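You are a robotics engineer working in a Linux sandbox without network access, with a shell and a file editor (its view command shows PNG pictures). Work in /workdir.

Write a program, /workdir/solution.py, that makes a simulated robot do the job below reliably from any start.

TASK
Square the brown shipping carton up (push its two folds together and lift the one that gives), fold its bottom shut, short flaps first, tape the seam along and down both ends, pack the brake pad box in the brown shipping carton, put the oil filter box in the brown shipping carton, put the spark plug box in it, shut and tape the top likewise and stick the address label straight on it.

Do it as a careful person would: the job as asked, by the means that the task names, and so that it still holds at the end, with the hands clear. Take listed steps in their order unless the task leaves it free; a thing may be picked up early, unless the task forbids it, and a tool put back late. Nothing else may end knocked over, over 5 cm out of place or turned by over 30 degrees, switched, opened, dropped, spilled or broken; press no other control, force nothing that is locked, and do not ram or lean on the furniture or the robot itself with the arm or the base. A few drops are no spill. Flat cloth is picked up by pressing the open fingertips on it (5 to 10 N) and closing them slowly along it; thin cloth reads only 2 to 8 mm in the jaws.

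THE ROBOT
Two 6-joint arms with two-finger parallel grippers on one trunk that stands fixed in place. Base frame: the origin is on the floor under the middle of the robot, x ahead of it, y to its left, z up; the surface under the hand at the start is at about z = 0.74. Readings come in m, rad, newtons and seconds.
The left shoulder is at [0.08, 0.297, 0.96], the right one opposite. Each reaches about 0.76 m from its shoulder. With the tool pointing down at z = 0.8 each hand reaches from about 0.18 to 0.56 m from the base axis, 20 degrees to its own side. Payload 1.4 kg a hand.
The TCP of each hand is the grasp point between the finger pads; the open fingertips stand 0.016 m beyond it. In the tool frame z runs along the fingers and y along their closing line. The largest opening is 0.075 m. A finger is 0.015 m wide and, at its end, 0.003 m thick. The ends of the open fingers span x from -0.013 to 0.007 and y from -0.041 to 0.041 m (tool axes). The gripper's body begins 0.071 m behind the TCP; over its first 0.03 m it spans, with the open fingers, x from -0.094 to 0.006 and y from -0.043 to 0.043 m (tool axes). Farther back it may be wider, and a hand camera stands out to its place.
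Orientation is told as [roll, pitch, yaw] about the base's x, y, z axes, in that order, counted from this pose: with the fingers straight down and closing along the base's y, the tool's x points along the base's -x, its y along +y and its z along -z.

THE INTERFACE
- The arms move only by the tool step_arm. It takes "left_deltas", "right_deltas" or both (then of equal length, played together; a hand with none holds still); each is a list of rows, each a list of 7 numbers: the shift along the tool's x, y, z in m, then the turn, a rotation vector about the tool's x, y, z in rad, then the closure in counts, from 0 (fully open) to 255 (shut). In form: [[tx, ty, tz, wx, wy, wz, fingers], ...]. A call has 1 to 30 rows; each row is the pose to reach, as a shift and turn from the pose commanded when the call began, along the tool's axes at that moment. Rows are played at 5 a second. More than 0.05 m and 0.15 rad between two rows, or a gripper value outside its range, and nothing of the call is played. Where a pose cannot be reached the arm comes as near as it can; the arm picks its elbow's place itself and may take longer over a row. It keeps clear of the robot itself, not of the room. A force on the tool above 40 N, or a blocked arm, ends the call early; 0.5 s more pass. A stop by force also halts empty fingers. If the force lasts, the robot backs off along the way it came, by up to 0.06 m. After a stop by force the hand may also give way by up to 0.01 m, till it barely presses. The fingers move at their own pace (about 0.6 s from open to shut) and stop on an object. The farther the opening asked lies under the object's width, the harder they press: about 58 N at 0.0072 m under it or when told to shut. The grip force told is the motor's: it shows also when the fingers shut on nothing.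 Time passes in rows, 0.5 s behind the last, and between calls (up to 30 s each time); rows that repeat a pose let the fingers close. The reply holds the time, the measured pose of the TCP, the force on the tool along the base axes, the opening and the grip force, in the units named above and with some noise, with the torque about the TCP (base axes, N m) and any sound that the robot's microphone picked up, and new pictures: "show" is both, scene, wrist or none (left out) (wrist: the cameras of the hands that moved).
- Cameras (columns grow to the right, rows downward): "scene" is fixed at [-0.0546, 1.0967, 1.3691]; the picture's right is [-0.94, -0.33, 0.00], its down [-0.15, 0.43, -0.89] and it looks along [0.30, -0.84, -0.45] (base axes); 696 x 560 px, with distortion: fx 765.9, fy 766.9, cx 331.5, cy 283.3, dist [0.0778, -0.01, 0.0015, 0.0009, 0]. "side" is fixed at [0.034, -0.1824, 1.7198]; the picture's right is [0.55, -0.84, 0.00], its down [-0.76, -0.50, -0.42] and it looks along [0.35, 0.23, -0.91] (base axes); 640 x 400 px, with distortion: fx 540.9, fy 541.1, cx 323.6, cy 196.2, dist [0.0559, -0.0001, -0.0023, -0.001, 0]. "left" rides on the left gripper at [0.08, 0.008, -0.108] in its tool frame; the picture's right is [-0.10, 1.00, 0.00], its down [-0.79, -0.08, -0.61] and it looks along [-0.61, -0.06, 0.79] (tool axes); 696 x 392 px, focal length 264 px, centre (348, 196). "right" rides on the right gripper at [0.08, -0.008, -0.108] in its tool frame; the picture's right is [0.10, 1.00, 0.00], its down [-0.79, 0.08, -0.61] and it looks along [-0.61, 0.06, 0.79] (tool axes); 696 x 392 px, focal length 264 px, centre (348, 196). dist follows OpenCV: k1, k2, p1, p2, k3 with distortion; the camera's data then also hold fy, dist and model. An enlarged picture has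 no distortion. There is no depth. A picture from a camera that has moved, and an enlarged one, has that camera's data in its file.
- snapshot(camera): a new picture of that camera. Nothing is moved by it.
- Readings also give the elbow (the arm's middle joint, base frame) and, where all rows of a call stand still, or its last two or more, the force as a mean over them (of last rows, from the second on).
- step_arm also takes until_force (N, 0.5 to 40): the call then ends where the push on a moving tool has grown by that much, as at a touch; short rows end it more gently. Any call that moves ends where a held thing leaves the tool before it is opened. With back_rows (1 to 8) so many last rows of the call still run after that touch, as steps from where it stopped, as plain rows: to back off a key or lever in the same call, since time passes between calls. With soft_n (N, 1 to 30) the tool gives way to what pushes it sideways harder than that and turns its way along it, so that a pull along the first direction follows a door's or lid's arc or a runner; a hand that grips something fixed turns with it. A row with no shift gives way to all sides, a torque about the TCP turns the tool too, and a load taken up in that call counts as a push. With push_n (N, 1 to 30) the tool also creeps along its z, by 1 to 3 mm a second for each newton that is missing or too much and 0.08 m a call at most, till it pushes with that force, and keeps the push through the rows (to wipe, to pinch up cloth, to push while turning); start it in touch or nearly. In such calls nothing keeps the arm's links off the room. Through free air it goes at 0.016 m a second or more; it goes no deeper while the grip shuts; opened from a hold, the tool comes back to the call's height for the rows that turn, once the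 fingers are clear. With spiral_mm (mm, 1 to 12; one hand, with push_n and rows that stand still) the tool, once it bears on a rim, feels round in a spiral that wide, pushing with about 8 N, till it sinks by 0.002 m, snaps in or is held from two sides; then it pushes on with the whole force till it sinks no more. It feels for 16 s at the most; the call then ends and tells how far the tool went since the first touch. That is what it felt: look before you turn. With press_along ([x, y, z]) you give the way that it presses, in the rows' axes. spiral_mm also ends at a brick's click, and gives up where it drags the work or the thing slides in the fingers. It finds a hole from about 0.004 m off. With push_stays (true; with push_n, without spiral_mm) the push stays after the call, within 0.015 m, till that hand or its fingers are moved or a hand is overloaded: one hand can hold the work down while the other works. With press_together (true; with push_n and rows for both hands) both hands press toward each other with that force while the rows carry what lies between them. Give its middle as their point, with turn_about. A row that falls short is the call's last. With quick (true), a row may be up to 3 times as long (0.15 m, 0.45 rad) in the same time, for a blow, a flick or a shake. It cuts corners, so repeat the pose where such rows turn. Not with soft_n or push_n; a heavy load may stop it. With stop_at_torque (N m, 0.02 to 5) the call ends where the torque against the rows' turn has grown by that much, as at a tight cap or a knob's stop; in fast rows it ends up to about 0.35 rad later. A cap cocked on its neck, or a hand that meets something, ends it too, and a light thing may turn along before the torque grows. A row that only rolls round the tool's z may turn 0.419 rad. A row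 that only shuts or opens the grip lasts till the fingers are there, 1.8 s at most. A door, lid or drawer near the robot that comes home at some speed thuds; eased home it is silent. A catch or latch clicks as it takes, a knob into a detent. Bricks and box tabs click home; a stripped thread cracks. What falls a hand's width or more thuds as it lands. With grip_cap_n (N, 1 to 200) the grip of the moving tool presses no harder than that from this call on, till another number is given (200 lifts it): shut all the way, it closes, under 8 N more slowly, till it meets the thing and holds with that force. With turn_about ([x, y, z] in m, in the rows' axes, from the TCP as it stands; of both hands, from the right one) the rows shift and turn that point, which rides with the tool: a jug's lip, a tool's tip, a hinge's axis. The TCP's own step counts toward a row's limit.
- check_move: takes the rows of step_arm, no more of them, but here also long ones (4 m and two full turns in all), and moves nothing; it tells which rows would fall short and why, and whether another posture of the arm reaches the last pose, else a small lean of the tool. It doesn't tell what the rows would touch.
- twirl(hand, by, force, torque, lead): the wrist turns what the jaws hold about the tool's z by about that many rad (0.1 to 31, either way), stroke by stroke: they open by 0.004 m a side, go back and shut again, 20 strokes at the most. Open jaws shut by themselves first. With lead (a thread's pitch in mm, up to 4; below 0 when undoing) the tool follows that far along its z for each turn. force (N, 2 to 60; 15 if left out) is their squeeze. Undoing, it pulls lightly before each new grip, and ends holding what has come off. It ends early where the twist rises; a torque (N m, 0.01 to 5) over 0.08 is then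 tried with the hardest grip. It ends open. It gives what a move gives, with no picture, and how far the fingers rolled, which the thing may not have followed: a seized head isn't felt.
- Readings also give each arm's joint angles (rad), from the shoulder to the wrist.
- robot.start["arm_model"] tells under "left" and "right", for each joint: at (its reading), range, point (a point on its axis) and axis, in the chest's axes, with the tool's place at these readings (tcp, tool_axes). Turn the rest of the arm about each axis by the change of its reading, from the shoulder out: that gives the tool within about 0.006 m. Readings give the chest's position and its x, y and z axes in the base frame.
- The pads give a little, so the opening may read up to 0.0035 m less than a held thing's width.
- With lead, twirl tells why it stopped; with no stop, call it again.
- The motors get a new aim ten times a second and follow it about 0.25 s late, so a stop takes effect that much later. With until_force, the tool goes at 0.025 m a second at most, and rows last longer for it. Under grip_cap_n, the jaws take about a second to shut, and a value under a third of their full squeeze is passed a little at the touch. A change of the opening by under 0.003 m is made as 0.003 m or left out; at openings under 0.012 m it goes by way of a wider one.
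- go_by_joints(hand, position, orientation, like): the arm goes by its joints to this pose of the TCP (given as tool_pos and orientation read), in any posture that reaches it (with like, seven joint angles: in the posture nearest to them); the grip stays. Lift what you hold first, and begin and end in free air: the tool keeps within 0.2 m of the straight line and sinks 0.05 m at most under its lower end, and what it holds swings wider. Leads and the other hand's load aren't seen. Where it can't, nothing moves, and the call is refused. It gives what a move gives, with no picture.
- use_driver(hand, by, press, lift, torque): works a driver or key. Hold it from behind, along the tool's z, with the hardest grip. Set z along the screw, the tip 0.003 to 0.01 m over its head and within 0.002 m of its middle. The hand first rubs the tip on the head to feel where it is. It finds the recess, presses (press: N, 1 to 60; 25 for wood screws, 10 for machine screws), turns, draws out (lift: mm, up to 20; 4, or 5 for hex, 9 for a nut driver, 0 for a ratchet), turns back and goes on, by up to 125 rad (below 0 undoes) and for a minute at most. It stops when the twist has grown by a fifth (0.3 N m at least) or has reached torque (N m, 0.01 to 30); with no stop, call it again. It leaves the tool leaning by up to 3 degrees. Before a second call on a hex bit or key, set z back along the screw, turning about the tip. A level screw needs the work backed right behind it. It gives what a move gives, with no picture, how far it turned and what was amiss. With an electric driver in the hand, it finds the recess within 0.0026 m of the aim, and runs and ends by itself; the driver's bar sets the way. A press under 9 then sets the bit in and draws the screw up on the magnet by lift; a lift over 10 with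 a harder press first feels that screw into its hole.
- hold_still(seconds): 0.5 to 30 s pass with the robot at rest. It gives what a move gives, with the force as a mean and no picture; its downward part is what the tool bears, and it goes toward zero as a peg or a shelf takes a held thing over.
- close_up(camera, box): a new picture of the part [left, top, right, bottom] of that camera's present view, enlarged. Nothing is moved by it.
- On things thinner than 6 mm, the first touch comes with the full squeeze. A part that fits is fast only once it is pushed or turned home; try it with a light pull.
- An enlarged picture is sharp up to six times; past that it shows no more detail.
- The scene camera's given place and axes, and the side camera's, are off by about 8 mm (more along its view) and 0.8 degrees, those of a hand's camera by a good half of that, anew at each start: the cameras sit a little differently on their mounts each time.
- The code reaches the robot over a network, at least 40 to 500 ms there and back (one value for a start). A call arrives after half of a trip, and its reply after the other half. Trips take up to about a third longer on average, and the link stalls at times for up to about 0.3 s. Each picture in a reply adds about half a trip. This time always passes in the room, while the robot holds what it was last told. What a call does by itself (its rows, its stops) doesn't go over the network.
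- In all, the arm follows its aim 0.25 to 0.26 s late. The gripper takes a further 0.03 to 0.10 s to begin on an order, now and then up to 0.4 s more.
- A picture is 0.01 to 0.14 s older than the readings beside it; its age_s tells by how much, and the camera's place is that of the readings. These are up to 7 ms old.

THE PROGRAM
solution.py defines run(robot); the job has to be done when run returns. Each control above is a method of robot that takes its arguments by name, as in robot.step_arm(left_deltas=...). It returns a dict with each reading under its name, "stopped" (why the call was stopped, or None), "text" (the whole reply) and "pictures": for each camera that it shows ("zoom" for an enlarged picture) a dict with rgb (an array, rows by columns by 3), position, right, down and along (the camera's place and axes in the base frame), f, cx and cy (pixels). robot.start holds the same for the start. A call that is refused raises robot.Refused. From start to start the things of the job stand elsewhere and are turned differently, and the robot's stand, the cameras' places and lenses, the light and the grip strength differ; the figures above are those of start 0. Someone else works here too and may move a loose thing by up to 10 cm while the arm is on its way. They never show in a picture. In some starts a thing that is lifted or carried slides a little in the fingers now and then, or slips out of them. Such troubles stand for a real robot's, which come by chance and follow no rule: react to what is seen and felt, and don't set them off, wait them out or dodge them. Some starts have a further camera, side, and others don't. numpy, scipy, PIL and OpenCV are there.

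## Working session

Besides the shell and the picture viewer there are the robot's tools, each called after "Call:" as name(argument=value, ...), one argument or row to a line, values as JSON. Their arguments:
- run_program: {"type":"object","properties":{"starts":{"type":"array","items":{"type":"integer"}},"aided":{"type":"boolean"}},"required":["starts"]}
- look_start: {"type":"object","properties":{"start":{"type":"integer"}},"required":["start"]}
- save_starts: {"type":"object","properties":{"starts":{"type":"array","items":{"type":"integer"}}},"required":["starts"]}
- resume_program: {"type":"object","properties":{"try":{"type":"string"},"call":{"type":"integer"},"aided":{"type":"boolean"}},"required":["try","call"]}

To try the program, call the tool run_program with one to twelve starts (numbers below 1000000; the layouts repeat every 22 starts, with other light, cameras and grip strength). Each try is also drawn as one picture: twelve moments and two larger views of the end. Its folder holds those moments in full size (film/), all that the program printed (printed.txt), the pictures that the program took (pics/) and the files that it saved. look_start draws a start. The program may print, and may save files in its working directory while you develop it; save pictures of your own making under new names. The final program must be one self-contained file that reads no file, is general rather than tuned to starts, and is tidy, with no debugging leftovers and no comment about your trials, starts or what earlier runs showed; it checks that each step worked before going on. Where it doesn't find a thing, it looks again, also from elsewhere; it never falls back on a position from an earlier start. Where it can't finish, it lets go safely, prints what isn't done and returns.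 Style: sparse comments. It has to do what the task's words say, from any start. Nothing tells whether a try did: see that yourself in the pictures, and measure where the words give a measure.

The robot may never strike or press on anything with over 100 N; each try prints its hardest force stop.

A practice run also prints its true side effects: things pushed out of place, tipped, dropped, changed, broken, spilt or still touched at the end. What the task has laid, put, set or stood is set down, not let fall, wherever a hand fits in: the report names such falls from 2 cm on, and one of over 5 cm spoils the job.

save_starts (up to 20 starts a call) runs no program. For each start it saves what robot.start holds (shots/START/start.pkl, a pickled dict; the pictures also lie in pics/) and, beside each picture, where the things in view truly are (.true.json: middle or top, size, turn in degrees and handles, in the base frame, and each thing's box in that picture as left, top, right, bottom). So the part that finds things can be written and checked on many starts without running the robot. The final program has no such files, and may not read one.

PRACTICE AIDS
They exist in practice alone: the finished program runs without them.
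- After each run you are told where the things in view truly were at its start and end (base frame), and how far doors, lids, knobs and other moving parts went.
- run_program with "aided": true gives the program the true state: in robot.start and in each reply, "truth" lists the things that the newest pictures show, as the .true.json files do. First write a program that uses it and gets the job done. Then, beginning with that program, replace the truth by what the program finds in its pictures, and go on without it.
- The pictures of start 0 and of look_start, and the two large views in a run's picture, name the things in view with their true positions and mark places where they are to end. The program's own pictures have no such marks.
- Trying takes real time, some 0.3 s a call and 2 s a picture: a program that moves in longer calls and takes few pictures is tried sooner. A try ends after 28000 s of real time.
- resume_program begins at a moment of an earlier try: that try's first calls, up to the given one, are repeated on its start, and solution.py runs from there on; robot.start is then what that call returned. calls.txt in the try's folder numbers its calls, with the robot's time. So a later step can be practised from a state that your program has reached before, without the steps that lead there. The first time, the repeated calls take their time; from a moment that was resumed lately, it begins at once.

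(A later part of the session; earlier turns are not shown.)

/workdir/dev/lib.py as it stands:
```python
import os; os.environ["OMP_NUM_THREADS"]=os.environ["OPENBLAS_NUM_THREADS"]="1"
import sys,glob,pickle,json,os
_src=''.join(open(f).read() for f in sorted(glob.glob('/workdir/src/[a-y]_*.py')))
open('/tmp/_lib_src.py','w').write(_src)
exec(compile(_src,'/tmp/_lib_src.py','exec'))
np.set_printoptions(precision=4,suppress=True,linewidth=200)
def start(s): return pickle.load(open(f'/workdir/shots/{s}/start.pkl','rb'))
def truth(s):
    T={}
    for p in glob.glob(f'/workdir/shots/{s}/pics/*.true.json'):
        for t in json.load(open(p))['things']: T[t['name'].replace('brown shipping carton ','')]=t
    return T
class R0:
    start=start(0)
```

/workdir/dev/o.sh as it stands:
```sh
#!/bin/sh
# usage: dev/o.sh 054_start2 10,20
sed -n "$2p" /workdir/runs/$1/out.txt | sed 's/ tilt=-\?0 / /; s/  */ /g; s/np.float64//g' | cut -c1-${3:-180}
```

```bash
cd /workdir && sh dev/o.sh 056_start6 1,80 220
```

```text
survey table 0.97 [ 0.37 -0.113 0.09 ] 
survey carton 0.92 [ 0.527 -0.131 0.526] 
survey gun 0.79 [ 0.508 -0.521 -0.02 ] [ 1 -1 0]
survey feeder 0.87 [ 0.721 -0.321 0.098] [ 0 -2 0]
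survey leaflet 0.77 [ 0.787 -0.033 0.064] 
survey brake pad box 0.87 [ 0.539 0.132 -0.115] [ 0 -1 -1]
survey oil filter box 0.73 [0.557 0.273 0.101] [ 1 -1 -1]
survey spark plug box 0.90 [ 0.426 0.194 -1.18 ] [ 1 0 -1]
flaws left [ -3 5 -9 -56 -1 -20 0 0 1 1 -8 17 18]
flaws right [ -2 5 1 -17 8 -84 0 0 0 1 -13 18 17]
spot turn [0.46 0.02] 0 [1. 1. 0.9 0.7 0.9]
spot squa [ 0.48 -0.02] 0 [1. 0.8 1. 1. 0.9 1. ]
spot tapi [ 0.48 -0.1 ] 45 [1. 1. 1. 0.8 1. 1. 1. 1. 0.8 1. 1. 1. ]
spot stat [ 0.48 -0.58] 45 [1. 1. 0.9]
shift gun 0.996
see 0 #33 gun 0.58 1 -1 0 1s
gun in hand 1 0.64 [ 0.001 -0.001 -0.001 -0.005 0.017 -0.003] roller err [-2. 2. -1.]
see 2 #54 gun 0.60 -1 1 0 1s
see 3 #58 carton 0.92 0 -1 0 0 0 0 0 0 0 0 0 0 0 4s
MARK 00_move 58 t 69.0
park brake pad box False 162 0.5
shift brake pad box left -0.2 [0.38 0.37 0.74]
see 4 #63 brake pad box 0.73 0 -1 0 1s
 STOP 66 stopped in row 3 (left hand): the held thing left the tool; the commanded pose is now the 
trying to bring the goods to hand: stopped in row 3 (left hand): the held thing left the tool; the commanded pose is now the measured one
see 5 #74 carton 0.87 0 -1 0 0 0 0 0 0 0 0 0 0 0 2s
set down [-0.0024 0.0009 0.0189]
see 6 #83 brake pad box 0.83 1 0 -1 2s
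park brake pad box False 162 0.6
shift brake pad box left 0 [0.38 0.37 0.74]
see 7 #90 brake pad box 0.86 1 0 -1 1s
set down [-0.0045 -0.0008 -0.0001]
see 8 #105 brake pad box 0.87 2 0 0 1s
see 9 #109 carton 0.89 0 -1 0 0 0 0 0 0 0 0 0 0 0 2s
park oil filter box False 168 0.6
shift oil filter box left 0 [0.47 0.37 0.74]
see 10 #117 oil filter box 0.76 -4 4 0 1s
trying to bring the goods to hand: the jaws missed the oil filter box
see 11 #130 carton 0.90 0 -1 0 0 0 0 0 0 0 0 0 0 0 2s
park oil filter box False 168 0.6
shift oil filter box left 0 [0.47 0.37 0.74]
BAD 12 #136 oil filter box 0.39 2 4 0 1s
see 13 #141 oil filter box 0.43 5 0 1 1s
trying to bring the goods to hand: the jaws missed the oil filter box
see 14 #153 carton 0.92 0 -1 0 0 0 0 0 0 0 0 0 0 0 2s
park oil filter box False 168 0.6
shift oil filter box left 0 [0.47 0.37 0.74]
BAD 15 #158 oil filter box 0.39 5 0 1 1s
see 16 #163 oil filter box 0.46 5 0 0 1s
trying to bring the goods to hand: the jaws missed the oil filter box
see 17 #175 carton 0.91 0 -1 0 0 0 0 0 0 0 0 0 0 0 2s
park oil filter box False 168 0.6
shift oil filter box left 0 [0.47 0.37 0.74]
BAD 18 #181 oil filter box 0.39 3 -1 0 1s
see 19 #186 oil filter box 0.44 5 0 1 1s
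trying to bring the goods to hand: the jaws missed the oil filter box
see 20 #199 carton 0.91 0 -1 0 0 0 0 0 0 0 0 0 0 0 2s
park oil filter box False 168 0.6
shift oil filter box left 0 [0.47 0.37 0.74]
BAD 21 #204 oil filter box 0.40 0 7 0 1s
trying to bring the goods to hand: the jaws missed the oil filter box
see 22 #218 carton 0.91 0 -1 0 0 0 0 0 0 0 0 0 0 0 3s
park oil filter box False 168 0.6
shift oil filter box left 0 [0.47 0.37 0.74]
BAD 23 #224 oil filter box 0.39 4 7 1 1s
see 24 #229 oil filter box 0.44 5 0 1 1s
trying to bring the goods to hand: the jaws missed the oil filter box
see 25 #241 carton 0.90 0 -1 0 0 0 0 0 0 0 0 0 0 0 2s
park oil filter box False 168 0.6
shift oil filter box left 0 [0.47 0.37 0.74]
BAD 26 #246 oil filter box 0.38 2 0 0 1s
see 27 #251 oil filter box 0.46 5 0 0 1s
trying to bring the goods to hand: the jaws missed the oil filter box
see 28 #266 carton 0.91 0 -1 0 0 0 0 0 0 0 0 0 0 0 2s
Stopped: could not bring the goods to hand. Not done: find the things and make room, square the carton, turn its bottom up, fold the bottom shut, tape the bottom, turn the carton over, pack the goods, fold the top shut, 
see 29 #274 carton 0.92 0 -1 0 0 0 0 0 0 0 0 0 0 0 2s
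BAD 29 #274 oil filter box 0.37 2 -1 0 1s
shift gun 1.0
see 30 #279 gun 0.68 -1 1 0 1s
BAD 30 #279 oil filter box 0.45 -2 10 0 1s
```

```bash
cd /workdir && cat src/h_move.py src/k_pack.py
```

```text
# ---------------------------------------------------------------- moving the carton

STILL = np.zeros(3)
SLACK = dict.fromkeys(SIDES, STILL)
FISTS = dict.fromkeys(SIDES, SHUT)


def leaning(R, toward, angle):
    """The orientation with the hand leant over toward a level direction."""
    return rot(angle * np.cross(UP, toward)) @ R


class Worker:
    def __init__(self, body, eyes):
        self.body, self.eyes = body, eyes

    @property
    def carton(self):
        return self.eyes.carton

    def approach(self, name, left=None, right=None, grip=None):
        """Takes the hands to where their work on a thing begins, and makes sure that it is still there."""
        body, before = self.body, self.eyes.pose(name)
        body.go(left, right, grip)
        aims = [arm.aim for arm in body.arm.values()]
        self.eyes.look(name)
        if not near(before, self.eyes.pose(name), 0.008, 0.1):
            raise Moved(f"the {name} has moved")
        if any(aim is not arm.aim for aim, arm in zip(aims, body.arm.values())):
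            body.go(left, right)

    def straddle(self, side, name, T):
        """Lowers the open fingers round a thing."""
        body, arm = self.body, self.body.arm[side]
        body.move(**{side: [shifted(T, 0.04 * UP), T]}, speed=0.07, hold=1)
        if arm.pose[2, 3] > T[2, 3] + 0.011:
            body.move(**{side: shifted(T, 0.06 * UP)})
            raise Moved(f"the {name} is not between the fingers")
        body.settle(side)


class Mover(Worker):
    PINCHES = [(lean, pitch) for lean in (34, 40) for pitch in (45, 55, 35, 62, 25, 68, 15)]

    @staticmethod
    def pinching(side, lean, pitch, half):
        R = ry(-rad(pitch)) @ rx(-SIGN[side] * rad(lean)) @ DOWN_POSE
        return tip_at(vec(0, SIGN[side] * (half + BOARD + 0.003), 0), R)

    def best_pinch(self, side, frames, ignore=(), half=LENGTH / 2):
        return self.body.best(side, self.PINCHES, lambda o: [F @ self.pinching(side, *o, half + 0.01) for F in frames],
                              ignore=("carton", *ignore), width=0)

    def carry(self, L, legs, half=LENGTH / 2, force=6.5):
        """Pinches the carton between both hands along the y of a frame and leads that along the legs; tells whether it held."""
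        body = self.body
        chosen = {side: self.best_pinch(side, [L, *itertools.chain(*legs)], half=half) for side in SIDES}
        print(chosen, half)  # dev
        if min(merit for _, merit in chosen.values()) < 0:
            raise Failed("the hands cannot reach the carton's sides")
        extra = 0.0

        def hands(frames, off=0.0):
            return {side: [F @ self.pinching(side, *chosen[side][0], half + off + extra) for F in frames] for side in SIDES}

        def squeeze(F):
            return {side: -SIGN[side] * force * F[:3, 1] for side in SIDES}

        def give(F):
            return sum(SIGN[side] * (arm.tip - apply(arm.aim, TIP)) @ F[:3, 1] for side, arm in body.arm.items()) / 2
        self.approach("carton", **{side: T[0] for side, T in hands([L], 0.025).items()}, grip=FISTS)
        body.move(**hands([L], -0.002), speed=0.04)
        body.move(**hands([L]), push=squeeze(L), rows=3, hold=1)
        self.check('pinched')
        extra, F = give(L), L
        body.move(**hands([L]))
        for leg in legs:
            if give(F) < -0.011:
                break
            F = leg[-1]
            body.move(**hands(leg), push=squeeze(F), speed=0.05 if leg is legs[-1] else 0.08, spin=0.5, hold=1)
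            self.check(f'carried {give(F):.3f}')
        held = give(F) > -0.011
        body.move(**hands([F], 0.002), push=SLACK, rows=3)
        body.move(**hands([F], 0.03), speed=0.08)
        self.check('released')
        return held

    def turn(self, spot):
        """Turns the carton's near side up; what the wrists cannot turn of that is done by tipping it on its far edge."""
        L = self.carton.level()
        depth, height = L[2, 3] - TABLE, HEIGHTS[(self.carton.turns() + 1) % 4] + 0.001
        goal = spot @ pose(height * UP, ry(math.pi / 2))
        pinch = pose(self.carton.balance() - (0.015, 0, 0))

        def legs(most):
            def frame(angle, lift):
                edge = blend(L @ pose((height, 0, -depth)), spot @ pose((-depth, 0, 0)), min(1.0, angle / most))
                return edge @ pose(ry(angle) @ vec(-height, 0, depth) + lift * UP, ry(min(angle, most))) @ pose(ry(max(0, angle - most)) @ pinch[:3, 3])
            air = [frame(a, 0.014) for a in np.linspace(0, most, 9)]
            return [air[:3], air[3:6], air[6:], [frame(a, -0.002) for a in np.linspace(most, math.pi / 2, 4)]]

        def merit(most):
            return min(self.best_pinch(side, [L @ pinch, *itertools.chain(*legs(most))])[1] for side in SIDES)
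        least = math.atan2(height, depth) + rad(12)
        most = max(np.arange(math.pi / 2, least, -0.08), key=lambda most: min(0.4, merit(most)) + 0.5 * most)
        print('turn by', deg(most), merit(most))  # dev
        if self.carry(L @ pinch, legs(most)):
            self.carton.T = goal @ inv(L) @ self.carton.T
            self.eyes.note()

    def place(self, spot):
        """Carries the carton by its ends or its sides to the spot, or as far toward it as the hands reach."""
        L = self.carton.level()

        def way(goal, turn, lift):
            pinch = pose(self.carton.balance() + 0.012 * UP, rz(turn))
            air = [shifted(blend(L, goal, t) @ pinch, lift * UP) for t in np.linspace(0, 1, 5)]
            return {"frames": [L @ pinch, *air, shifted(goal @ pinch, -0.002 * UP)], "half": WIDTH / 2 if turn else LENGTH / 2}
        goals = [blend(L, pose((*spot[:2, 3], L[2, 3]), spot[:3, :3]), share) for share in (1, 0.7, 0.5, 0.3)]
        option, _ = choose(itertools.product(goals, (0, -math.pi / 2), (0.014, 0.03)),
                           lambda option: (self.best_pinch(side, **way(*option))[1] for side in SIDES), 0.25)
        frames, half = way(*option).values()
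        if self.carry(frames[0], [frames[1:4], frames[4:6], frames[6:]], half):
            self.carton.T = option[0] @ inv(L) @ self.carton.T
            self.eyes.note()

    def slide_flat(self, target):
        """Drags the flat carton under both hands' fingertips until its floor frame is the target."""
        body, B = self.body, self.carton.floor()
        tips, pulls = {}, {}
        for side, spot in (("left", vec(0, 0.06, 0.011)), ("right", vec(0, -0.17, 0.011))):
            ends = apply(B, spot), apply(target, spot)
            options = [down(yaw, pitch) for pitch in (0.2, 0.5, 0) for yaw in (0, 0.4, -0.4)]
            R, _ = body.best(side, options, lambda R: [tip_at(p + 0.03 * UP, R) for p in ends], ignore=("carton",), width=0)
            tips[side], pulls[side] = tip_at(ends[0], R), ends[1] - ends[0]
        self.approach("carton", *(shifted(tips[side], 0.025 * UP) for side in SIDES), grip=FISTS)
        for side in SIDES:
            body.touch(side, -0.04 * UP)
        rest = {side: body.arm[side].aim for side in SIDES}
        body.move(push={side: -3 * UP + 2.5 * unit(pulls[side]) for side in SIDES})
        body.move(*(shifted(rest[side], pulls[side]) for side in SIDES), speed=0.08, hold=1)
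        body.settle(*SIDES, tolerance=0.005, along=unit(sum(pulls.values())), tries=2)
        body.move(*(shifted(body.arm[side].aim, 0.05 * UP) for side in SIDES), push=SLACK)
        self.carton.T = target @ inv(B) @ self.carton.T
        self.eyes.note()


# ---------------------------------------------------------------- the goods

class Packer(Worker):
    # Where each box goes: across and along the carton, the hand's pitch in degrees, and the grip's offset from its middle.
    PLACES = {"brake pad box": (-0.034, 0.048, -15, 0.003), "oil filter box": (0.038, -0.012, 0, 0.0),
              "spark plug box": (-0.026, -0.054, 15, -0.015)}

    @staticmethod
    def grasps(name, pitches, offset=0.0):
        """Tool poses that take a box across its width, in its frame on the table."""
        size = GOODS[name]
        turns = range(4) if size[0] == size[1] else (0, 2)
        return [pose(R=rz(k * math.pi / 2)) @ tip_at(vec(offset, 0, max(0.011, size[2] - 0.02)), down(0, rad(pitch)))
                for pitch in pitches for k in turns]

    def packing_grasps(self, name):
        return self.grasps(name, self.PLACES[name][2:3], self.PLACES[name][3])

    def ease(self, side, name, T):
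        return self.body.merit(side, [T, shifted(T, 0.06 * UP)], ("table", name), min(OPEN, GOODS[name][1] + 0.03))

    def handy(self, name, P, spot):
        """How well the left hand could take the box here once the open carton stands on the spot."""
        carton = shifted(spot, 0.15 * UP), vec(0.08, 0.165, 0.02)
        return max(self.body.merit("left", [P @ H, shifted(P @ H, 0.06 * UP)], ("table", "carton", name), OPEN, extra=[carton])
                   for H in self.packing_grasps(name))

    def pick(self, side, name, H, skew=0.0):
        """Takes a box; with a skew, the closing jaws turn it by that much."""
        body, arm, size = self.body, self.body.arm[side], GOODS[name]
        opening, reach, askew = min(OPEN, size[1] + 0.03), (size[0] - size[1]) / 2, pose(R=rz(skew)) @ H
        self.approach(name, **{side: shifted(self.eyes.pose(name) @ askew, 0.06 * UP)}, grip={side: opening})
        T = self.eyes.pose(name) @ askew
        self.straddle(side, name, shifted(T, 0.002 * UP))
        if abs(body.grip(side, SHUT, 12) - size[1]) > 0.008:
            body.grip(side, opening)
            raise Failed(f"the jaws missed the {name}")
        self.eyes.take(name)
        self.H, arm.load = H, name
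        arm.carried = np.array([(*apply(inv(H), (x, 0, size[2] / 2)), size[1] * 0.6) for x in (-reach, 0, reach)])
        body.move(**{side: shifted(T, 0.05 * UP)})

    def set_down(self, side, name, T):
        """Lowers the box until it stands, lets go and draws the fingers out."""
        body = self.body
        body.move(**{side: shifted(T, 0.012 * UP)}, speed=0.06)
        body.touch(side, -0.025 * UP)
        print('set down', body.arm[side].pose[:3, 3] - T[:3, 3])  # dev
        body.arm[side].let_go()
        body.grip(side, GOODS[name][1] + 0.01)
        body.move(**{side: eased(side, shifted(body.arm[side].aim, 0.055 * UP))}, speed=0.08)

    def plan_shift(self, name, goals):
        """The hand, grasp, skew and the earliest of the goals with which a box is moved best, and their merit."""
        T, plans = self.eyes.pose(name), []
        for skew, lean, side in itertools.product((0, 0.2, -0.2, 0.38, -0.38), (0, 0.15, -0.15), SIDES):
            for H in pose(0.013 * UP, rx(lean)) @ pose(-0.012 * UP) @ self.grasps(name, (0, 15, -15, 30, 45, 58)):
                plans.append((min(self.ease(side, name, T @ pose(R=rz(skew)) @ H), 0.6 - abs(skew) / 2 - abs(lean)), side, H, skew))
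        best = None, 0.0
        for merit, side, H, skew in sorted(plans, key=lambda plan: -plan[0])[:12]:
            if merit > best[1] + 0.05:
                P, merit = choose(goals, lambda P: [self.ease(side, name, P @ H)], merit)
                best = max(best, ((side, H, skew, P), merit), key=lambda plan: plan[1])
        return best

    def shift_box(self, name, side, H, skew, P):
        print('shift', name, side, skew, P[:3, 3])  # dev
        self.pick(side, name, H, skew)
        self.put_on_table(side, name, P)

    def put_on_table(self, side, name, P):
        self.body.go(**{side: shifted(P @ self.H, 0.05 * UP)})
        self.set_down(side, name, P @ self.H)
        self.eyes.put(name, P)
        self.eyes.look(name)

    def inside(self, name):
        """Whether the box has left the table and the hand, and the last pictures show its colour in the carton."""
        floor = np.mgrid[-0.07:0.071:0.005, -0.1:0.101:0.005, 0:1].reshape(3, -1).T + (GOODS[name][2] - HINGE["left"]) * UP
        shown = self.eyes.showing(apply(self.carton.level(), floor), COLOURS[self.eyes.things[name].prisms[0].colour])
        share = (shown.filled(0) > 0.6).sum() * 0.005 ** 2 / GOODS[name][:2].prod()
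        print('inside', name, share, shown.mask.mean())  # dev
        return name not in (*self.eyes.placed, self.body.left.load) and share > 0.15

    def lowered(self, L, name, share, height):
        """The left hand with a box at this height over the carton's floor, and by this share of the way out to its side."""
        across, along, _, _ = self.PLACES[name]
        R = leaning(rz(rad(-90)), vec(-1, 0, 0), share * across * 5)
        return eased("left", L @ pose((share * across, along, height - HINGE["left"]), R) @ self.packing_grasps(name)[0])

    def pack(self, name):
        body = self.body
        if body.left.load != name:
            self.pick("left", name, max(self.packing_grasps(name), key=lambda H: self.ease("left", name, self.eyes.pose(name) @ H)))
        self.approach("carton", left=self.lowered(self.carton.level(), name, 0.2, 0.2))
        at = functools.partial(self.lowered, self.carton.level(), name)
        body.move(left=[at(0.2, 0.14), at(0.2, 0.085)], speed=0.08)
        body.move(left=at(1, 0.055), speed=0.05, hold=1)
        body.settle("left")
        self.check('inside')
        self.set_down("left", name, at(1, 0))
        body.move(left=[at(0.2, height) for height in (0.085, 0.14, 0.2)], speed=0.1)
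        self.check('packed')
```

```bash
cd /workdir && cat src/c_motion.py
```

```text
# ---------------------------------------------------------------- moving the soft arms

GAIN = vec(80, 80, 80, 10, 10, 10)
BAND = np.radians([0.2, 1.15, 0.9, 0.7, 0.6, 0.55])
LEVER = vec(0.4, 0.4, 0.35, 0.25, 0.18, 0.1)
FLEX = 0.06
OPEN, SHUT = 0.075, 0.0


class Failed(Exception):
    pass


class Moved(Failed):
    pass


class Arm:
    """One arm's readings and aim; commands lead the aim by the joints' friction and by their give under load."""

    def __init__(self, side):
        self.side = side
        self.lead, self.trim, self.strain, self.flaws = np.zeros(6), np.zeros(6), np.zeros(6), USUAL_FLAWS
        self.push, self.opening, self.known = np.zeros(3), OPEN, False
        self.let_go()

    def let_go(self):
        self.load, self.carried, self.weight, self.weight_at, self.push_at = None, np.zeros((0, 4)), 0.0, TIP, TIP

    def read(self, reply):
        side = self.side
        R = Rotation.from_euler("xyz", reply[side + "_orientation"]).as_matrix() @ DOWN_POSE
        self.told, self.joints = pose(reply[side + "_tool_pos"], R), np.delete(reply[side + "_joint angles"], 2)
        self.force, self.width = vec(*reply[side + "_wrist_force"]), reply[side + "_grip_width"]
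        self.locate()

    def locate(self):
        self.pose = true_tool(self.side, self.joints - FLEX * self.strain, self.flaws)
        self.q = solve(self.side, self.pose)[0]

    def rest_at(self, command):
        self.command, self.aim, self.aim_q = command, self.pose, self.q
        self.lead, self.trim, self.push = np.zeros(6), np.zeros(6), np.zeros(3)

    def command_for(self, T, push):
        q = solve(self.side, T)[0]
        self.lead = np.clip(self.lead + (q - self.aim_q) / 0.004, -1, 1)
        self.aim, self.aim_q = T, q
        R, lift = T[:3, :3], self.weight * UP
        wrench = np.r_[push + lift, np.cross(R @ self.push_at, push) + np.cross(R @ self.weight_at, lift)]
        self.strain = jacobian(self.side, q).T @ wrench / GAIN
        base, offsets = flawed(self.side, q, self.flaws)
        q = solve(self.side, inv(base) @ T)[0] - offsets + self.lead * BAND + self.trim + (1 + FLEX) * self.strain
        return tool(self.side, np.clip(q, np.maximum(LOW, (-9, -9, 0.35, -9, -9, -9)) + 0.02, HIGH - 0.02))

    def miss(self, along=None):
        if along is not None:
            return abs((self.tip - apply(self.aim, TIP)) @ along)
        distance, angle = gap(self.aim, self.pose)
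        return max(distance, angle / 8)

    def correct(self, tolerance):
        error, offset = self.aim_q - self.q, self.lead * BAND + self.trim
        way = np.sign(error)
        driven = (offset + error) * way > 0.3 * BAND
        wanted = np.where(driven, offset + error + 0.05 * way * BAND, 0.7 * way * BAND)
        offset = np.where(np.abs(error) * LEVER > tolerance, wanted, offset)
        self.lead = np.clip(offset / BAND, -1, 1)
        self.trim = np.clip(offset - self.lead * BAND, -0.06, 0.06)

    def busy(self):
        return self.push.any() or self.load

    def balls(self, width=None):
        return np.vstack([hand_balls(max(self.width, self.opening) if width is None else width), self.carried])

    @property
    def tip(self):
        return apply(self.pose, TIP)


class Body:
    def __init__(self, robot):
        self.robot = robot
        self.arm = {side: Arm(side) for side in SIDES}
        self.left, self.right = self.arm["left"], self.arm["right"]
        self.boxes, self.heard = dict(FIXED), []
        for arm in self.arm.values():
            arm.read(robot.start)
            arm.rest_at(arm.told)

    def call(self, name, **args):
        try:
            reply = getattr(self.robot, name)(**args)
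        except self.robot.Refused as refusal:
            raise Failed(refusal) from None
        self.heard += [sound for line in re.findall(r"heard: (.*)", reply["text"]) for sound in line.split(", ")]
        if "left_tool_pos" in reply:
            for arm in self.arm.values():
                arm.read(reply)
        return reply

    def home(self, side):
        """Makes the arm's commanded pose known by sending it, by its joints, to where it is; returns that pose."""
        arm = self.arm[side]
        T = arm.told
        angles = Rotation.from_matrix(T[:3, :3] @ DOWN_POSE).as_euler("xyz")
        try:
            self.call("go_by_joints", hand=side, position=T[:3, 3].tolist(), orientation=angles.tolist(),
                      like=np.insert(arm.joints, 2, 0).tolist())
            arm.known = True
        except Failed:
            arm.known = False
        return T

    def room(self, side, ignore=(), width=None, other=None, alone=False, extra=()):
        """A function that gives the arm's distance to each obstacle for rows of joint angles."""
        boxes = [box for name, box in self.boxes.items() if not name.startswith(tuple(ignore))] + list(extra)
        mate = self.arm[OTHER[side]]
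        others, other_radii = arm_balls(mate.side, mate.aim_q if other is None else other, mate.balls(), whole=True)
        carried = self.arm[side].balls(width)

        def distances(Q):
            points, radii = arm_balls(side, Q, carried)
            out = [(box_distance(points, box) - radii).min(1) for box in boxes]
            return np.stack(out if alone else out + [ball_distance(points, radii, others, other_radii)], 1)
        return distances

    def merit(self, side, poses, ignore=(), width=None, alone=True, extra=()):
        """How well poses suit the arm: 1 with ample room and reach, below 0 where they are impossible."""
        solved = [solve(side, T) for T in poses]
        slack = min(s for _, s in solved) / 0.35
        if slack < 0:
            return slack - 1
        return min(1.0, slack, self.room(side, ignore, width, alone=alone, extra=extra)(np.array([q for q, _ in solved])).min() / 0.025)

    def best(self, side, options, poses_of, also=lambda option: 1, **room):
        """The earliest of the options whose poses suit the arm about best."""
        merits = [min(self.merit(side, poses_of(option), **room), also(option)) - 0.002 * k for k, option in enumerate(options)]
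        k = int(np.argmax(merits))
        return options[k], merits[k]

    def play(self, rows, hold, pushes=None, **args):
        """Plays aims row by row; returns False if a touch that was asked for ended them."""
        commands = {}
        for side, aims in rows.items():
            arm = self.arm[side]
            start, arm.push = arm.push, (pushes or {}).get(side, arm.push)
            commands[side] = [arm.command] + [arm.command_for(T, start + (arm.push - start) * (k + 1) / len(aims))
                                              for k, T in enumerate(aims)]
        fine = {side: [] for side in rows}
        for k in range(len(next(iter(rows.values())))):
            gaps = np.array([gap(c[k], c[k + 1]) for c in commands.values()])
            n = max(1, math.ceil((gaps / (0.049, 0.147)).max()))
            for side, c in commands.items():
                fine[side] += [blend(c[k], c[k + 1], (i + 1) / n) for i in range(n)]
        fine = {side: c + c[-1:] * hold for side, c in fine.items()}
        excuses = 4
        while any(fine.values()):
            done = min(30, *map(len, fine.values()))
            for side, c in fine.items():
                arm = self.arm[side]
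                closure = round(255 * (1 - arm.opening / OPEN))
                args[side + "_deltas"] = [[*D[:3, 3].tolist(), *rotvec(D[:3, :3]).tolist(), closure] for D in inv(arm.command) @ c[:done]]
                arm.command = c[done - 1]
            reply = self.call("step_arm", **args)
            why = reply["stopped"] or next((line for line in reply["text"].splitlines() if "out of reach" in line), None)
            if why is None:
                fine = {side: c[done:] for side, c in fine.items()}
                continue
            for side in SIDES if reply["stopped"] else fine:
                fine.setdefault(side, [self.arm[side].command] * max(map(len, fine.values())))
                self.arm[side].command = self.arm[side].told if reply["stopped"] else self.home(side)
            # Open fingers that come off a surface count as having lost it; then, as after a short row, the other rows still apply.
            harmless = not reply["stopped"] or ("left the tool" in why and not any(self.arm[side].load for side in SIDES if side + " hand" in why))
            excuses -= 1
            if not harmless or excuses < 0:
                for side in rows:
                    self.arm[side].rest_at(self.arm[side].command)
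                if "until_force" in args and "as much as was asked" in why:
                    return False
                raise Failed(why)
            row = int(re.search(r"row (\d+)", why)[1]) - bool(reply["stopped"])
            fine = {side: [blend(self.arm[side].command, T, t) for T in c[row:row + 1] for t in (0.25, 0.5, 0.75)] + c[row:] for side, c in fine.items()}
        return True

    def move(self, left=None, right=None, speed=0.12, spin=0.6, hold=0, grip=None, push=None, rows=1, **args):
        """Straight moves through poses, for one hand or for both in step."""
        paths = {side: p if isinstance(p, list) else [p] for side, p in zip(SIDES, (left, right)) if p is not None}
        for side in [*(grip or {}), *(push or {})]:
            paths.setdefault(side, [self.arm[side].aim])
            self.arm[side].opening = (grip or {}).get(side, self.arm[side].opening)
        aims = {side: [self.arm[side].aim] for side in paths}
        for k in range(max(len(p) for p in paths.values())):
            legs = {side: (aims[side][-1], p[min(k, len(p) - 1)]) for side, p in paths.items()}
            n = max(rows, math.ceil(5 * (np.array([gap(*leg) for leg in legs.values()]) / (speed, spin)).max() - 1e-6))
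            for side, leg in legs.items():
                aims[side] += [blend(*leg, (i + 1) / n) for i in range(n)]
        return self.play({side: a[1:] for side, a in aims.items()}, hold, push, **args)

    def touch(self, side, way, force=7):
        """Moves by at most the way until the hand meets something; tells whether it did."""
        return not self.move(**{side: shifted(self.arm[side].aim, way)}, speed=0.025, hold=1, until_force=force)

    def grip(self, side, opening, force=200):
        self.move(grip={side: opening}, hold=4, grip_cap_n=force)
        return self.arm[side].width

    def settle(self, *sides, tolerance=0.003, along=None, tries=3):
        """Works off what the joints' friction has left between the aim and the hand."""
        for _ in range(tries):
            off = [self.arm[side] for side in sides if self.arm[side].miss(along) > tolerance]
            if not off:
                return
            for arm in off:
                arm.correct(tolerance / 3)
            self.move(**{arm.side: arm.aim for arm in off}, hold=1)

    def go(self, left=None, right=None, grip=None, ignore=(), settle=True):
        """Takes one hand or both through free air to their poses; fingers shut before the way and open after it."""
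        goals = {side: solve(side, T)[0] for side, T in zip(SIDES, (left, right)) if T is not None}
        shutting, opening = ({side: width for side, width in (grip or {}).items() if sign * (width - self.arm[side].opening) > 0} for sign in (-1, 1))
        for side in goals:
            if not self.arm[side].known:
                self.arm[side].rest_at(self.home(side))
        if shutting:
            self.move(grip=shutting, hold=2)
        for part in self.plan(goals, ignore):
            self.follow(part, ignore)
        if opening:
            self.move(grip=opening, hold=2)
        if settle:
            self.settle(*goals)

    def withdraw(self, side):
        """Eases the hand off whatever it is near, step by step along the way that gains the most room."""
        arm = self.arm[side]
        arm.rest_at(self.home(side))
        room, path = self.room(side), [arm.aim]
        for _ in range(5):
            options = [shifted(path[-1], 0.012 * unit(way)) for way in (*itertools.product((0, -1, 1), (0, -1, 1), (0, 1)), -arm.aim[:3, 2])]
            Q, slack = map(np.array, zip(*(solve(side, T) for T in options)))
            rise = [T[2, 3] for T in options]
            path.append(options[np.argmax(np.minimum(room(Q), 0.03).sum(1) + 0.3 * np.array(rise) + 0.1 * np.minimum(slack, 0.1))])
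        self.move(**{side: path}, speed=0.04)

    def rest(self, *sides):
        self.go(**{side: REST[side] for side in sides or SIDES}, settle=False)

    def plan(self, goals, ignore):
        """Paths to play one after the other; an arm that is in the way draws back first."""
        parts = self.paths(goals, ignore)
        for side in () if parts else sorted((s for s in SIDES if not self.arm[s].push.any()), key=goals.__contains__):
            for part in self.paths({side: solve(side, REST[side])[0]}, ignore):
                yield part
            parts = self.paths(goals, ignore)
            if parts:
                break
        if not parts:
            raise Failed("no free path for the arms")
        yield from parts

    def paths(self, goals, ignore):
        for order in itertools.permutations(goals):
            paths, other = {}, None
            for side in order:
                paths[side] = free_path(side, self.arm[side].aim_q, goals[side], self.room(side, ignore, other=other))
                other = goals[side]
            if all(paths.values()):
                if len(paths) == 2:
                    balls = [arm_balls(s, self.sample(paths[s], np.linspace(0, 1, 30)), self.arm[s].balls(), whole=True) for s in SIDES]
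                    apart = ball_distance(*balls[0], *balls[1])
                    if apart.min() > min(0.04, apart[0], apart[-1]) - 0.003:
                        return [paths]
                return [{side: paths[side]} for side in order]
        return []

    @staticmethod
    def sample(path, shares):
        time = np.cumsum([0] + [duration(a, b) + 1e-6 for a, b in zip(path, path[1:])])
        return np.stack([np.interp(shares * time[-1], time, column) for column in np.array(path).T], 1)

    def follow(self, paths, ignore):
        """Plays joint paths, the slower the nearer they pass by something."""
        shares, rows = np.linspace(0, 1, 41), np.zeros(40)
        for side, path in paths.items():
            Q = self.sample(path, shares)
            pace = np.clip(ndimage.minimum_filter1d(self.room(side, ignore, alone=True)(Q).min(1), 5)[1:] / 0.06, 0.3, 1)
            steps = np.array([gap(A, B) for A, B in itertools.pairwise(links(side, Q)[-1])])
            rows = np.maximum(rows, (steps / (0.044, 0.13)).max(1) / pace + 1e-6)
            self.arm[side].trim = np.zeros(6)
        at = np.interp(np.linspace(0, rows.sum(), math.ceil(rows.sum()) + 1)[1:], np.r_[0, rows.cumsum()], shares)
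        return self.play({side: list(links(side, self.sample(path, at))[-1]) for side, path in paths.items()},
                         1, {side: np.zeros(3) for side in paths})
```

```bash
cd /workdir/dev && python3 lg.py ../runs/056_start6 58 128 left oil brake | cut -c1-230
```

```text
58 snap t=None n=0 | brake pad [0.539, 0.133, 0.754] y-6.0 t0  | oil filte [0.556, 0.274, 0.761] y97.0 t0  
59 step t=77.0 n=7 | l tip=[0.538 0.13  0.811] e=[-1 -1 -1] F=[-7  3 -1] w=0.075 g=0.0 | brake pad [0.539, 0.133, 0.754] y-6.0 t0  | oil filte [0.556, 0.274, 0.761] y97.0 t0  
60 snap t=None n=0 | brake pad [0.539, 0.133, 0.754] y-6.0 t0  | oil filte [0.556, 0.274, 0.761] y97.0 t0  
61 snap t=None n=0 | brake pad [0.539, 0.133, 0.754] y-6.0 t0  | oil filte [0.556, 0.274, 0.761] y97.0 t0  
62 snap t=None n=0 | brake pad [0.539, 0.133, 0.754] y-6.0 t0  | oil filte [0.556, 0.274, 0.761] y97.0 t0  
63 snap t=None n=0 | brake pad [0.539, 0.133, 0.754] y-6.0 t0  | oil filte [0.556, 0.274, 0.761] y97.0 t0  
64 step t=80.5 n=6 | l tip=[0.537 0.131 0.753] e=[-2 -1 -1] F=[1 1 2] w=0.075 g=0.0 | brake pad [0.539, 0.133, 0.754] y-6.0 t0  | oil filte [0.556, 0.274, 0.761] y97.0 t0  
65 step t=83.6 n=5 | l tip=[0.537 0.132 0.751] e=[-2  0 -3] F=[2 1 1] w=0.0542 g=8.9 | brake pad [0.539, 0.133, 0.754] y-10.0 t0  | oil filte [0.556, 0.274, 0.761] y97.0 t0  
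66 step t=86.5 n=3 | l tip=[0.542 0.132 0.807] e=[2 0 5] F=[0 0 1] w=0.0234 g=0.0 | brake pad [0.536, 0.133, 0.754] y-16.0 t0  | oil filte [0.556, 0.274, 0.761] y97.0 t0  stopped in row 3 (left hand): the held thing left the tool;
67 go_b t=87.3 n=0 | l tip=[0.542 0.131 0.807] e=[0 0 0] F=[-5  1  0] w=0.0114 g=0.0 | brake pad [0.536, 0.133, 0.754] y-16.0 t0  | oil filte [0.556, 0.274, 0.761] y97.0 t0  
68 step t=90.2 n=11 | l tip=[0.542 0.131 0.807] e=[0 0 0] F=[-4  2  0] w=0.0 g=1.8 | brake pad [0.536, 0.133, 0.754] y-16.0 t0  | oil filte [0.556, 0.274, 0.761] y97.0 t0  
69 go_b t=91.0 n=0 | l tip=[0.542 0.132 0.807] e=[0 1 0] F=[0 1 0] w=0.0 g=2.0 | brake pad [0.536, 0.133, 0.754] y-16.0 t0  | oil filte [0.556, 0.274, 0.761] y97.0 t0  
70 step t=93.9 n=11 | l tip=[0.543 0.133 0.866] e=[1 0 0] F=[-4  0 -2] w=0.0 g=2.3 | brake pad [0.536, 0.133, 0.754] y-16.0 t0  | oil filte [0.556, 0.274, 0.761] y97.0 t0  
71 snap t=None n=0 | brake pad [0.536, 0.133, 0.754] y-16.0 t0  | oil filte [0.556, 0.274, 0.761] y97.0 t0  
72 snap t=None n=0 | brake pad [0.536, 0.133, 0.754] y-16.0 t0  | oil filte [0.556, 0.274, 0.761] y97.0 t0  
73 snap t=None n=0 | brake pad [0.536, 0.133, 0.754] y-16.0 t0  | oil filte [0.556, 0.274, 0.761] y97.0 t0  
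74 snap t=None n=0 | brake pad [0.536, 0.133, 0.754] y-16.0 t0  | oil filte [0.556, 0.274, 0.761] y97.0 t0  
75 step t=98.5 n=4 | l tip=[0.537 0.133 0.8  ] e=[-2  1 -1] F=[1 0 1] w=0.0 g=1.6 | brake pad [0.536, 0.133, 0.754] y-16.0 t0  | oil filte [0.556, 0.274, 0.761] y97.0 t0  
76 step t=99.9 n=4 | l tip=[0.536 0.133 0.771] e=[-3  1  7] F=[1 0 5] w=0.0 g=1.8 | brake pad [0.536, 0.133, 0.754] y-16.0 t0  | oil filte [0.556, 0.274, 0.761] y97.0 t0  
77 step t=101.8 n=6 | l tip=[0.537 0.133 0.771] e=[-2  1 32] F=[1 0 2] w=0.0 g=1.7 | brake pad [0.536, 0.133, 0.754] y-16.0 t0  | oil filte [0.556, 0.274, 0.761] y97.0 t0  stopped in row 6 (left hand): the force on the tool change
78 step t=103.4 n=5 | l tip=[0.536 0.132 0.771] e=[0 0 0] F=[ 1 -2  0] w=0.0625 g=0.1 | brake pad [0.536, 0.133, 0.754] y-16.0 t0  | oil filte [0.556, 0.274, 0.761] y97.0 t0  
79 step t=104.8 n=4 | l tip=[0.537 0.133 0.821] e=[ 1  1 -5] F=[ 0  1 -3] w=0.0625 g=0.1 | brake pad [0.536, 0.133, 0.754] y-16.0 t0  | oil filte [0.556, 0.274, 0.761] y97.0 t0  
80 snap t=None n=0 | brake pad [0.536, 0.133, 0.754] y-16.0 t0  | oil filte [0.556, 0.274, 0.761] y97.0 t0  
81 snap t=None n=0 | brake pad [0.536, 0.133, 0.754] y-16.0 t0  | oil filte [0.556, 0.274, 0.761] y97.0 t0  
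82 snap t=None n=0 | brake pad [0.536, 0.133, 0.754] y-16.0 t0  | oil filte [0.556, 0.274, 0.761] y97.0 t0  
83 snap t=None n=0 | brake pad [0.536, 0.133, 0.754] y-16.0 t0  | oil filte [0.556, 0.274, 0.761] y97.0 t0  
84 step t=109.1 n=3 | l tip=[0.535 0.135 0.809] e=[-2  2 -3] F=[ 6 -2  1] w=0.0625 g=0.0 | brake pad [0.536, 0.133, 0.754] y-16.0 t0  | oil filte [0.556, 0.274, 0.761] y97.0 t0  
85 step t=110.5 n=3 | l tip=[0.535 0.134 0.809] e=[-1  1 -3] F=[ 6 -2 -1] w=0.0745 g=0.0 | brake pad [0.536, 0.133, 0.754] y-16.0 t0  | oil filte [0.556, 0.274, 0.761] y97.0 t0  
86 step t=111.6 n=2 | l tip=[0.535 0.134 0.81 ] e=[-1  1 -2] F=[-2  1 -3] w=0.0745 g=0.2 | brake pad [0.536, 0.133, 0.754] y-16.0 t0  | oil filte [0.556, 0.274, 0.761] y97.0 t0  
87 snap t=None n=0 | brake pad [0.536, 0.133, 0.754] y-16.0 t0  | oil filte [0.556, 0.274, 0.761] y97.0 t0  
88 snap t=None n=0 | brake pad [0.536, 0.133, 0.754] y-16.0 t0  | oil filte [0.556, 0.274, 0.761] y97.0 t0  
89 snap t=None n=0 | brake pad [0.536, 0.133, 0.754] y-16.0 t0  | oil filte [0.556, 0.274, 0.761] y97.0 t0  
90 snap t=None n=0 | brake pad [0.536, 0.133, 0.754] y-16.0 t0  | oil filte [0.556, 0.274, 0.761] y97.0 t0  
91 step t=115.4 n=6 | l tip=[0.535 0.134 0.751] e=[-2  1 -2] F=[0 0 2] w=0.0745 g=0.0 | brake pad [0.536, 0.133, 0.754] y-16.0 t0  | oil filte [0.556, 0.274, 0.761] y97.0 t0  
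92 step t=116.5 n=2 | l tip=[0.538 0.132 0.752] e=[ 1 -1 -2] F=[ 2  0 -1] w=0.0745 g=0.0 | brake pad [0.536, 0.133, 0.754] y-16.0 t0  | oil filte [0.556, 0.274, 0.761] y97.0 t0  
93 step t=119.8 n=5 | l tip=[0.539 0.131 0.753] e=[ 2 -2 -2] F=[ 3 -1  0] w=0.0514 g=10.8 | brake pad [0.536, 0.133, 0.754] y-17.0 t0  | oil filte [0.556, 0.274, 0.761] y97.0 t0  
94 step t=120.9 n=2 | l tip=[0.535 0.133 0.793] e=[-2  0 -9] F=[ 0  1 -3] w=0.0514 g=10.9 | brake pad [0.532, 0.135, 0.795] y-17.0 t1  | oil filte [0.556, 0.274, 0.761] y97.0 t0  
95 step t=125.4 n=19 | l tip=[0.374 0.368 0.795] e=[-6 -2 -7] F=[ 0 -1  0] w=0.0514 g=10.7 | brake pad [0.372, 0.368, 0.797] y-90.0 t2  | oil filte [0.556, 0.274, 0.761] y97.0 t0  
96 step t=126.5 n=2 | l tip=[0.376 0.369 0.797] e=[-4 -1 -5] F=[ 2  0 -4] w=0.0514 g=10.5 | brake pad [0.374, 0.37, 0.798] y-90.0 t1  | oil filte [0.556, 0.274, 0.761] y97.0 t0  
97 step t=127.5 n=2 | l tip=[0.379 0.37  0.801] e=[-1  0 -1] F=[ 0  0 -4] w=0.0514 g=10.6 | brake pad [0.377, 0.371, 0.802] y-90.0 t1  | oil filte [0.556, 0.274, 0.761] y97.0 t0  
98 step t=128.9 n=4 | l tip=[0.375 0.369 0.761] e=[-4 -1 -3] F=[ 0 -1  0] w=0.0514 g=10.6 | brake pad [0.372, 0.369, 0.763] y-90.0 t1  | oil filte [0.556, 0.274, 0.761] y97.0 t0  
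99 step t=130.7 n=6 | l tip=[0.375 0.369 0.752] e=[-5 -1 13] F=[0 0 1] w=0.0514 g=11.0 | brake pad [0.373, 0.37, 0.754] y-90.0 t0  | oil filte [0.556, 0.274, 0.761] y97.0 t0  stopped in row 6 (left hand): the force on the tool cha
100 step t=132.3 n=5 | l tip=[0.375 0.369 0.752] e=[0 0 0] F=[-1  0  0] w=0.0624 g=0.1 | brake pad [0.373, 0.37, 0.754] y-90.0 t0  | oil filte [0.556, 0.274, 0.761] y97.0 t0  
101 step t=133.9 n=4 | l tip=[0.38  0.37  0.808] e=[4 1 1] F=[ 1  0 -2] w=0.0624 g=0.1 | brake pad [0.373, 0.37, 0.754] y-90.0 t0  | oil filte [0.556, 0.274, 0.761] y97.0 t0  
102 snap t=None n=0 | brake pad [0.373, 0.37, 0.754] y-90.0 t0  | oil filte [0.556, 0.274, 0.761] y97.0 t0  
103 snap t=None n=0 | brake pad [0.373, 0.37, 0.754] y-90.0 t0  | oil filte [0.556, 0.274, 0.761] y97.0 t0  
104 snap t=None n=0 | brake pad [0.373, 0.37, 0.754] y-90.0 t0  | oil filte [0.556, 0.274, 0.761] y97.0 t0  
105 snap t=None n=0 | brake pad [0.373, 0.37, 0.754] y-90.0 t0  | oil filte [0.556, 0.274, 0.761] y97.0 t0  
106 snap t=None n=0 | brake pad [0.373, 0.37, 0.754] y-90.0 t0  | oil filte [0.556, 0.274, 0.761] y97.0 t0  
107 snap t=None n=0 | brake pad [0.373, 0.37, 0.754] y-90.0 t0  | oil filte [0.556, 0.274, 0.761] y97.0 t0  
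108 snap t=None n=0 | brake pad [0.373, 0.37, 0.754] y-90.0 t0  | oil filte [0.556, 0.274, 0.761] y97.0 t0  
109 snap t=None n=0 | brake pad [0.373, 0.37, 0.754] y-90.0 t0  | oil filte [0.556, 0.274, 0.761] y97.0 t0  
110 step t=146.7 n=30 | l tip=[0.538 0.279 0.828] e=[-20   6   5] F=[-10   0   0] w=0.0624 g=0.1 | brake pad [0.373, 0.37, 0.754] y-90.0 t0  | oil filte [0.556, 0.274, 0.761] y97.0 t0  
111 step t=148.2 n=4 | l tip=[0.558 0.275 0.826] e=[0 2 3] F=[-11   0   0] w=0.0624 g=0.0 | brake pad [0.373, 0.37, 0.754] y-90.0 t0  | oil filte [0.556, 0.274, 0.761] y97.0 t0  
112 step t=149.7 n=3 | l tip=[0.558 0.275 0.826] e=[0 1 3] F=[-4  0  1] w=0.075 g=0.1 | brake pad [0.373, 0.37, 0.754] y-90.0 t0  | oil filte [0.556, 0.274, 0.761] y97.0 t0  
113 step t=150.7 n=2 | l tip=[0.559 0.276 0.824] e=[1 2 1] F=[-6  0  0] w=0.075 g=0.0 | brake pad [0.373, 0.37, 0.754] y-90.0 t0  | oil filte [0.556, 0.274, 0.761] y97.0 t0  
114 snap t=None n=0 | brake pad [0.373, 0.37, 0.754] y-90.0 t0  | oil filte [0.556, 0.274, 0.761] y97.0 t0  
115 snap t=None n=0 | brake pad [0.373, 0.37, 0.754] y-90.0 t0  | oil filte [0.556, 0.274, 0.761] y97.0 t0  
116 snap t=None n=0 | brake pad [0.373, 0.37, 0.754] y-90.0 t0  | oil filte [0.556, 0.274, 0.761] y97.0 t0  
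117 snap t=None n=0 | brake pad [0.373, 0.37, 0.754] y-90.0 t0  | oil filte [0.556, 0.274, 0.761] y97.0 t0  
118 step t=154.4 n=6 | l tip=[0.553 0.277 0.76 ] e=[ 1  0 -5] F=[0 0 2] w=0.075 g=0.1 | brake pad [0.373, 0.37, 0.754] y-90.0 t0  | oil filte [0.568, 0.276, 0.766] y97.0 t88  
119 step t=155.4 n=2 | l tip=[0.552 0.277 0.76 ] e=[ 0 -1 -5] F=[-2 -1 -2] w=0.075 g=0.1 | brake pad [0.373, 0.37, 0.754] y-90.0 t0  | oil filte [0.566, 0.276, 0.765] y97.0 t90  
120 step t=156.5 n=2 | l tip=[0.552 0.277 0.764] e=[ 0 -1 -1] F=[ 5  0 -3] w=0.075 g=0.0 | brake pad [0.373, 0.37, 0.754] y-90.0 t0  | oil filte [0.565, 0.276, 0.765] y97.0 t90  
121 step t=160.6 n=5 | l tip=[0.551 0.277 0.764] e=[-1  0 -1] F=[1 0 1] w=0.0411 g=10.8 | brake pad [0.373, 0.37, 0.754] y-90.0 t0  | oil filte [0.55, 0.274, 0.765] y97.0 t90  
122 step t=162.4 n=5 | l tip=[0.551 0.277 0.764] e=[-1  0 -1] F=[ 1  0 -2] w=0.075 g=0.1 | brake pad [0.373, 0.37, 0.754] y-90.0 t0  | oil filte [0.55, 0.274, 0.765] y97.0 t90  
123 go_b t=163.2 n=0 | l tip=[0.551 0.277 0.764] e=[-1  0 -1] F=[ 0  0 -3] w=0.075 g=0.1 | brake pad [0.373, 0.37, 0.754] y-90.0 t0  | oil filte [0.55, 0.274, 0.765] y97.0 t90  
124 step t=166.1 n=11 | l tip=[0.551 0.277 0.764] e=[-1  0 -1] F=[ 0  0 -2] w=0.075 g=0.0 | brake pad [0.373, 0.37, 0.754] y-90.0 t0  | oil filte [0.55, 0.274, 0.765] y97.0 t90  
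125 go_b t=167.0 n=0 | l tip=[0.551 0.277 0.764] e=[-1 -1 -1] F=[1 0 0] w=0.075 g=0.1 | brake pad [0.373, 0.37, 0.754] y-90.0 t0  | oil filte [0.55, 0.274, 0.765] y97.0 t90  
126 step t=169.8 n=11 | l tip=[0.55  0.277 0.818] e=[-1  0 -5] F=[ 1 -1 -3] w=0.075 g=0.0 | brake pad [0.373, 0.37, 0.754] y-90.0 t0  | oil filte [0.55, 0.274, 0.765] y97.0 t90  
127 snap t=None n=0 | brake pad [0.373, 0.37, 0.754] y-90.0 t0  | oil filte [0.55, 0.274, 0.765] y97.0 t90  
128 snap t=None n=0 | brake pad [0.373, 0.37, 0.754] y-90.0 t0  | oil filte [0.55, 0.274, 0.765] y97.0 t90  
```

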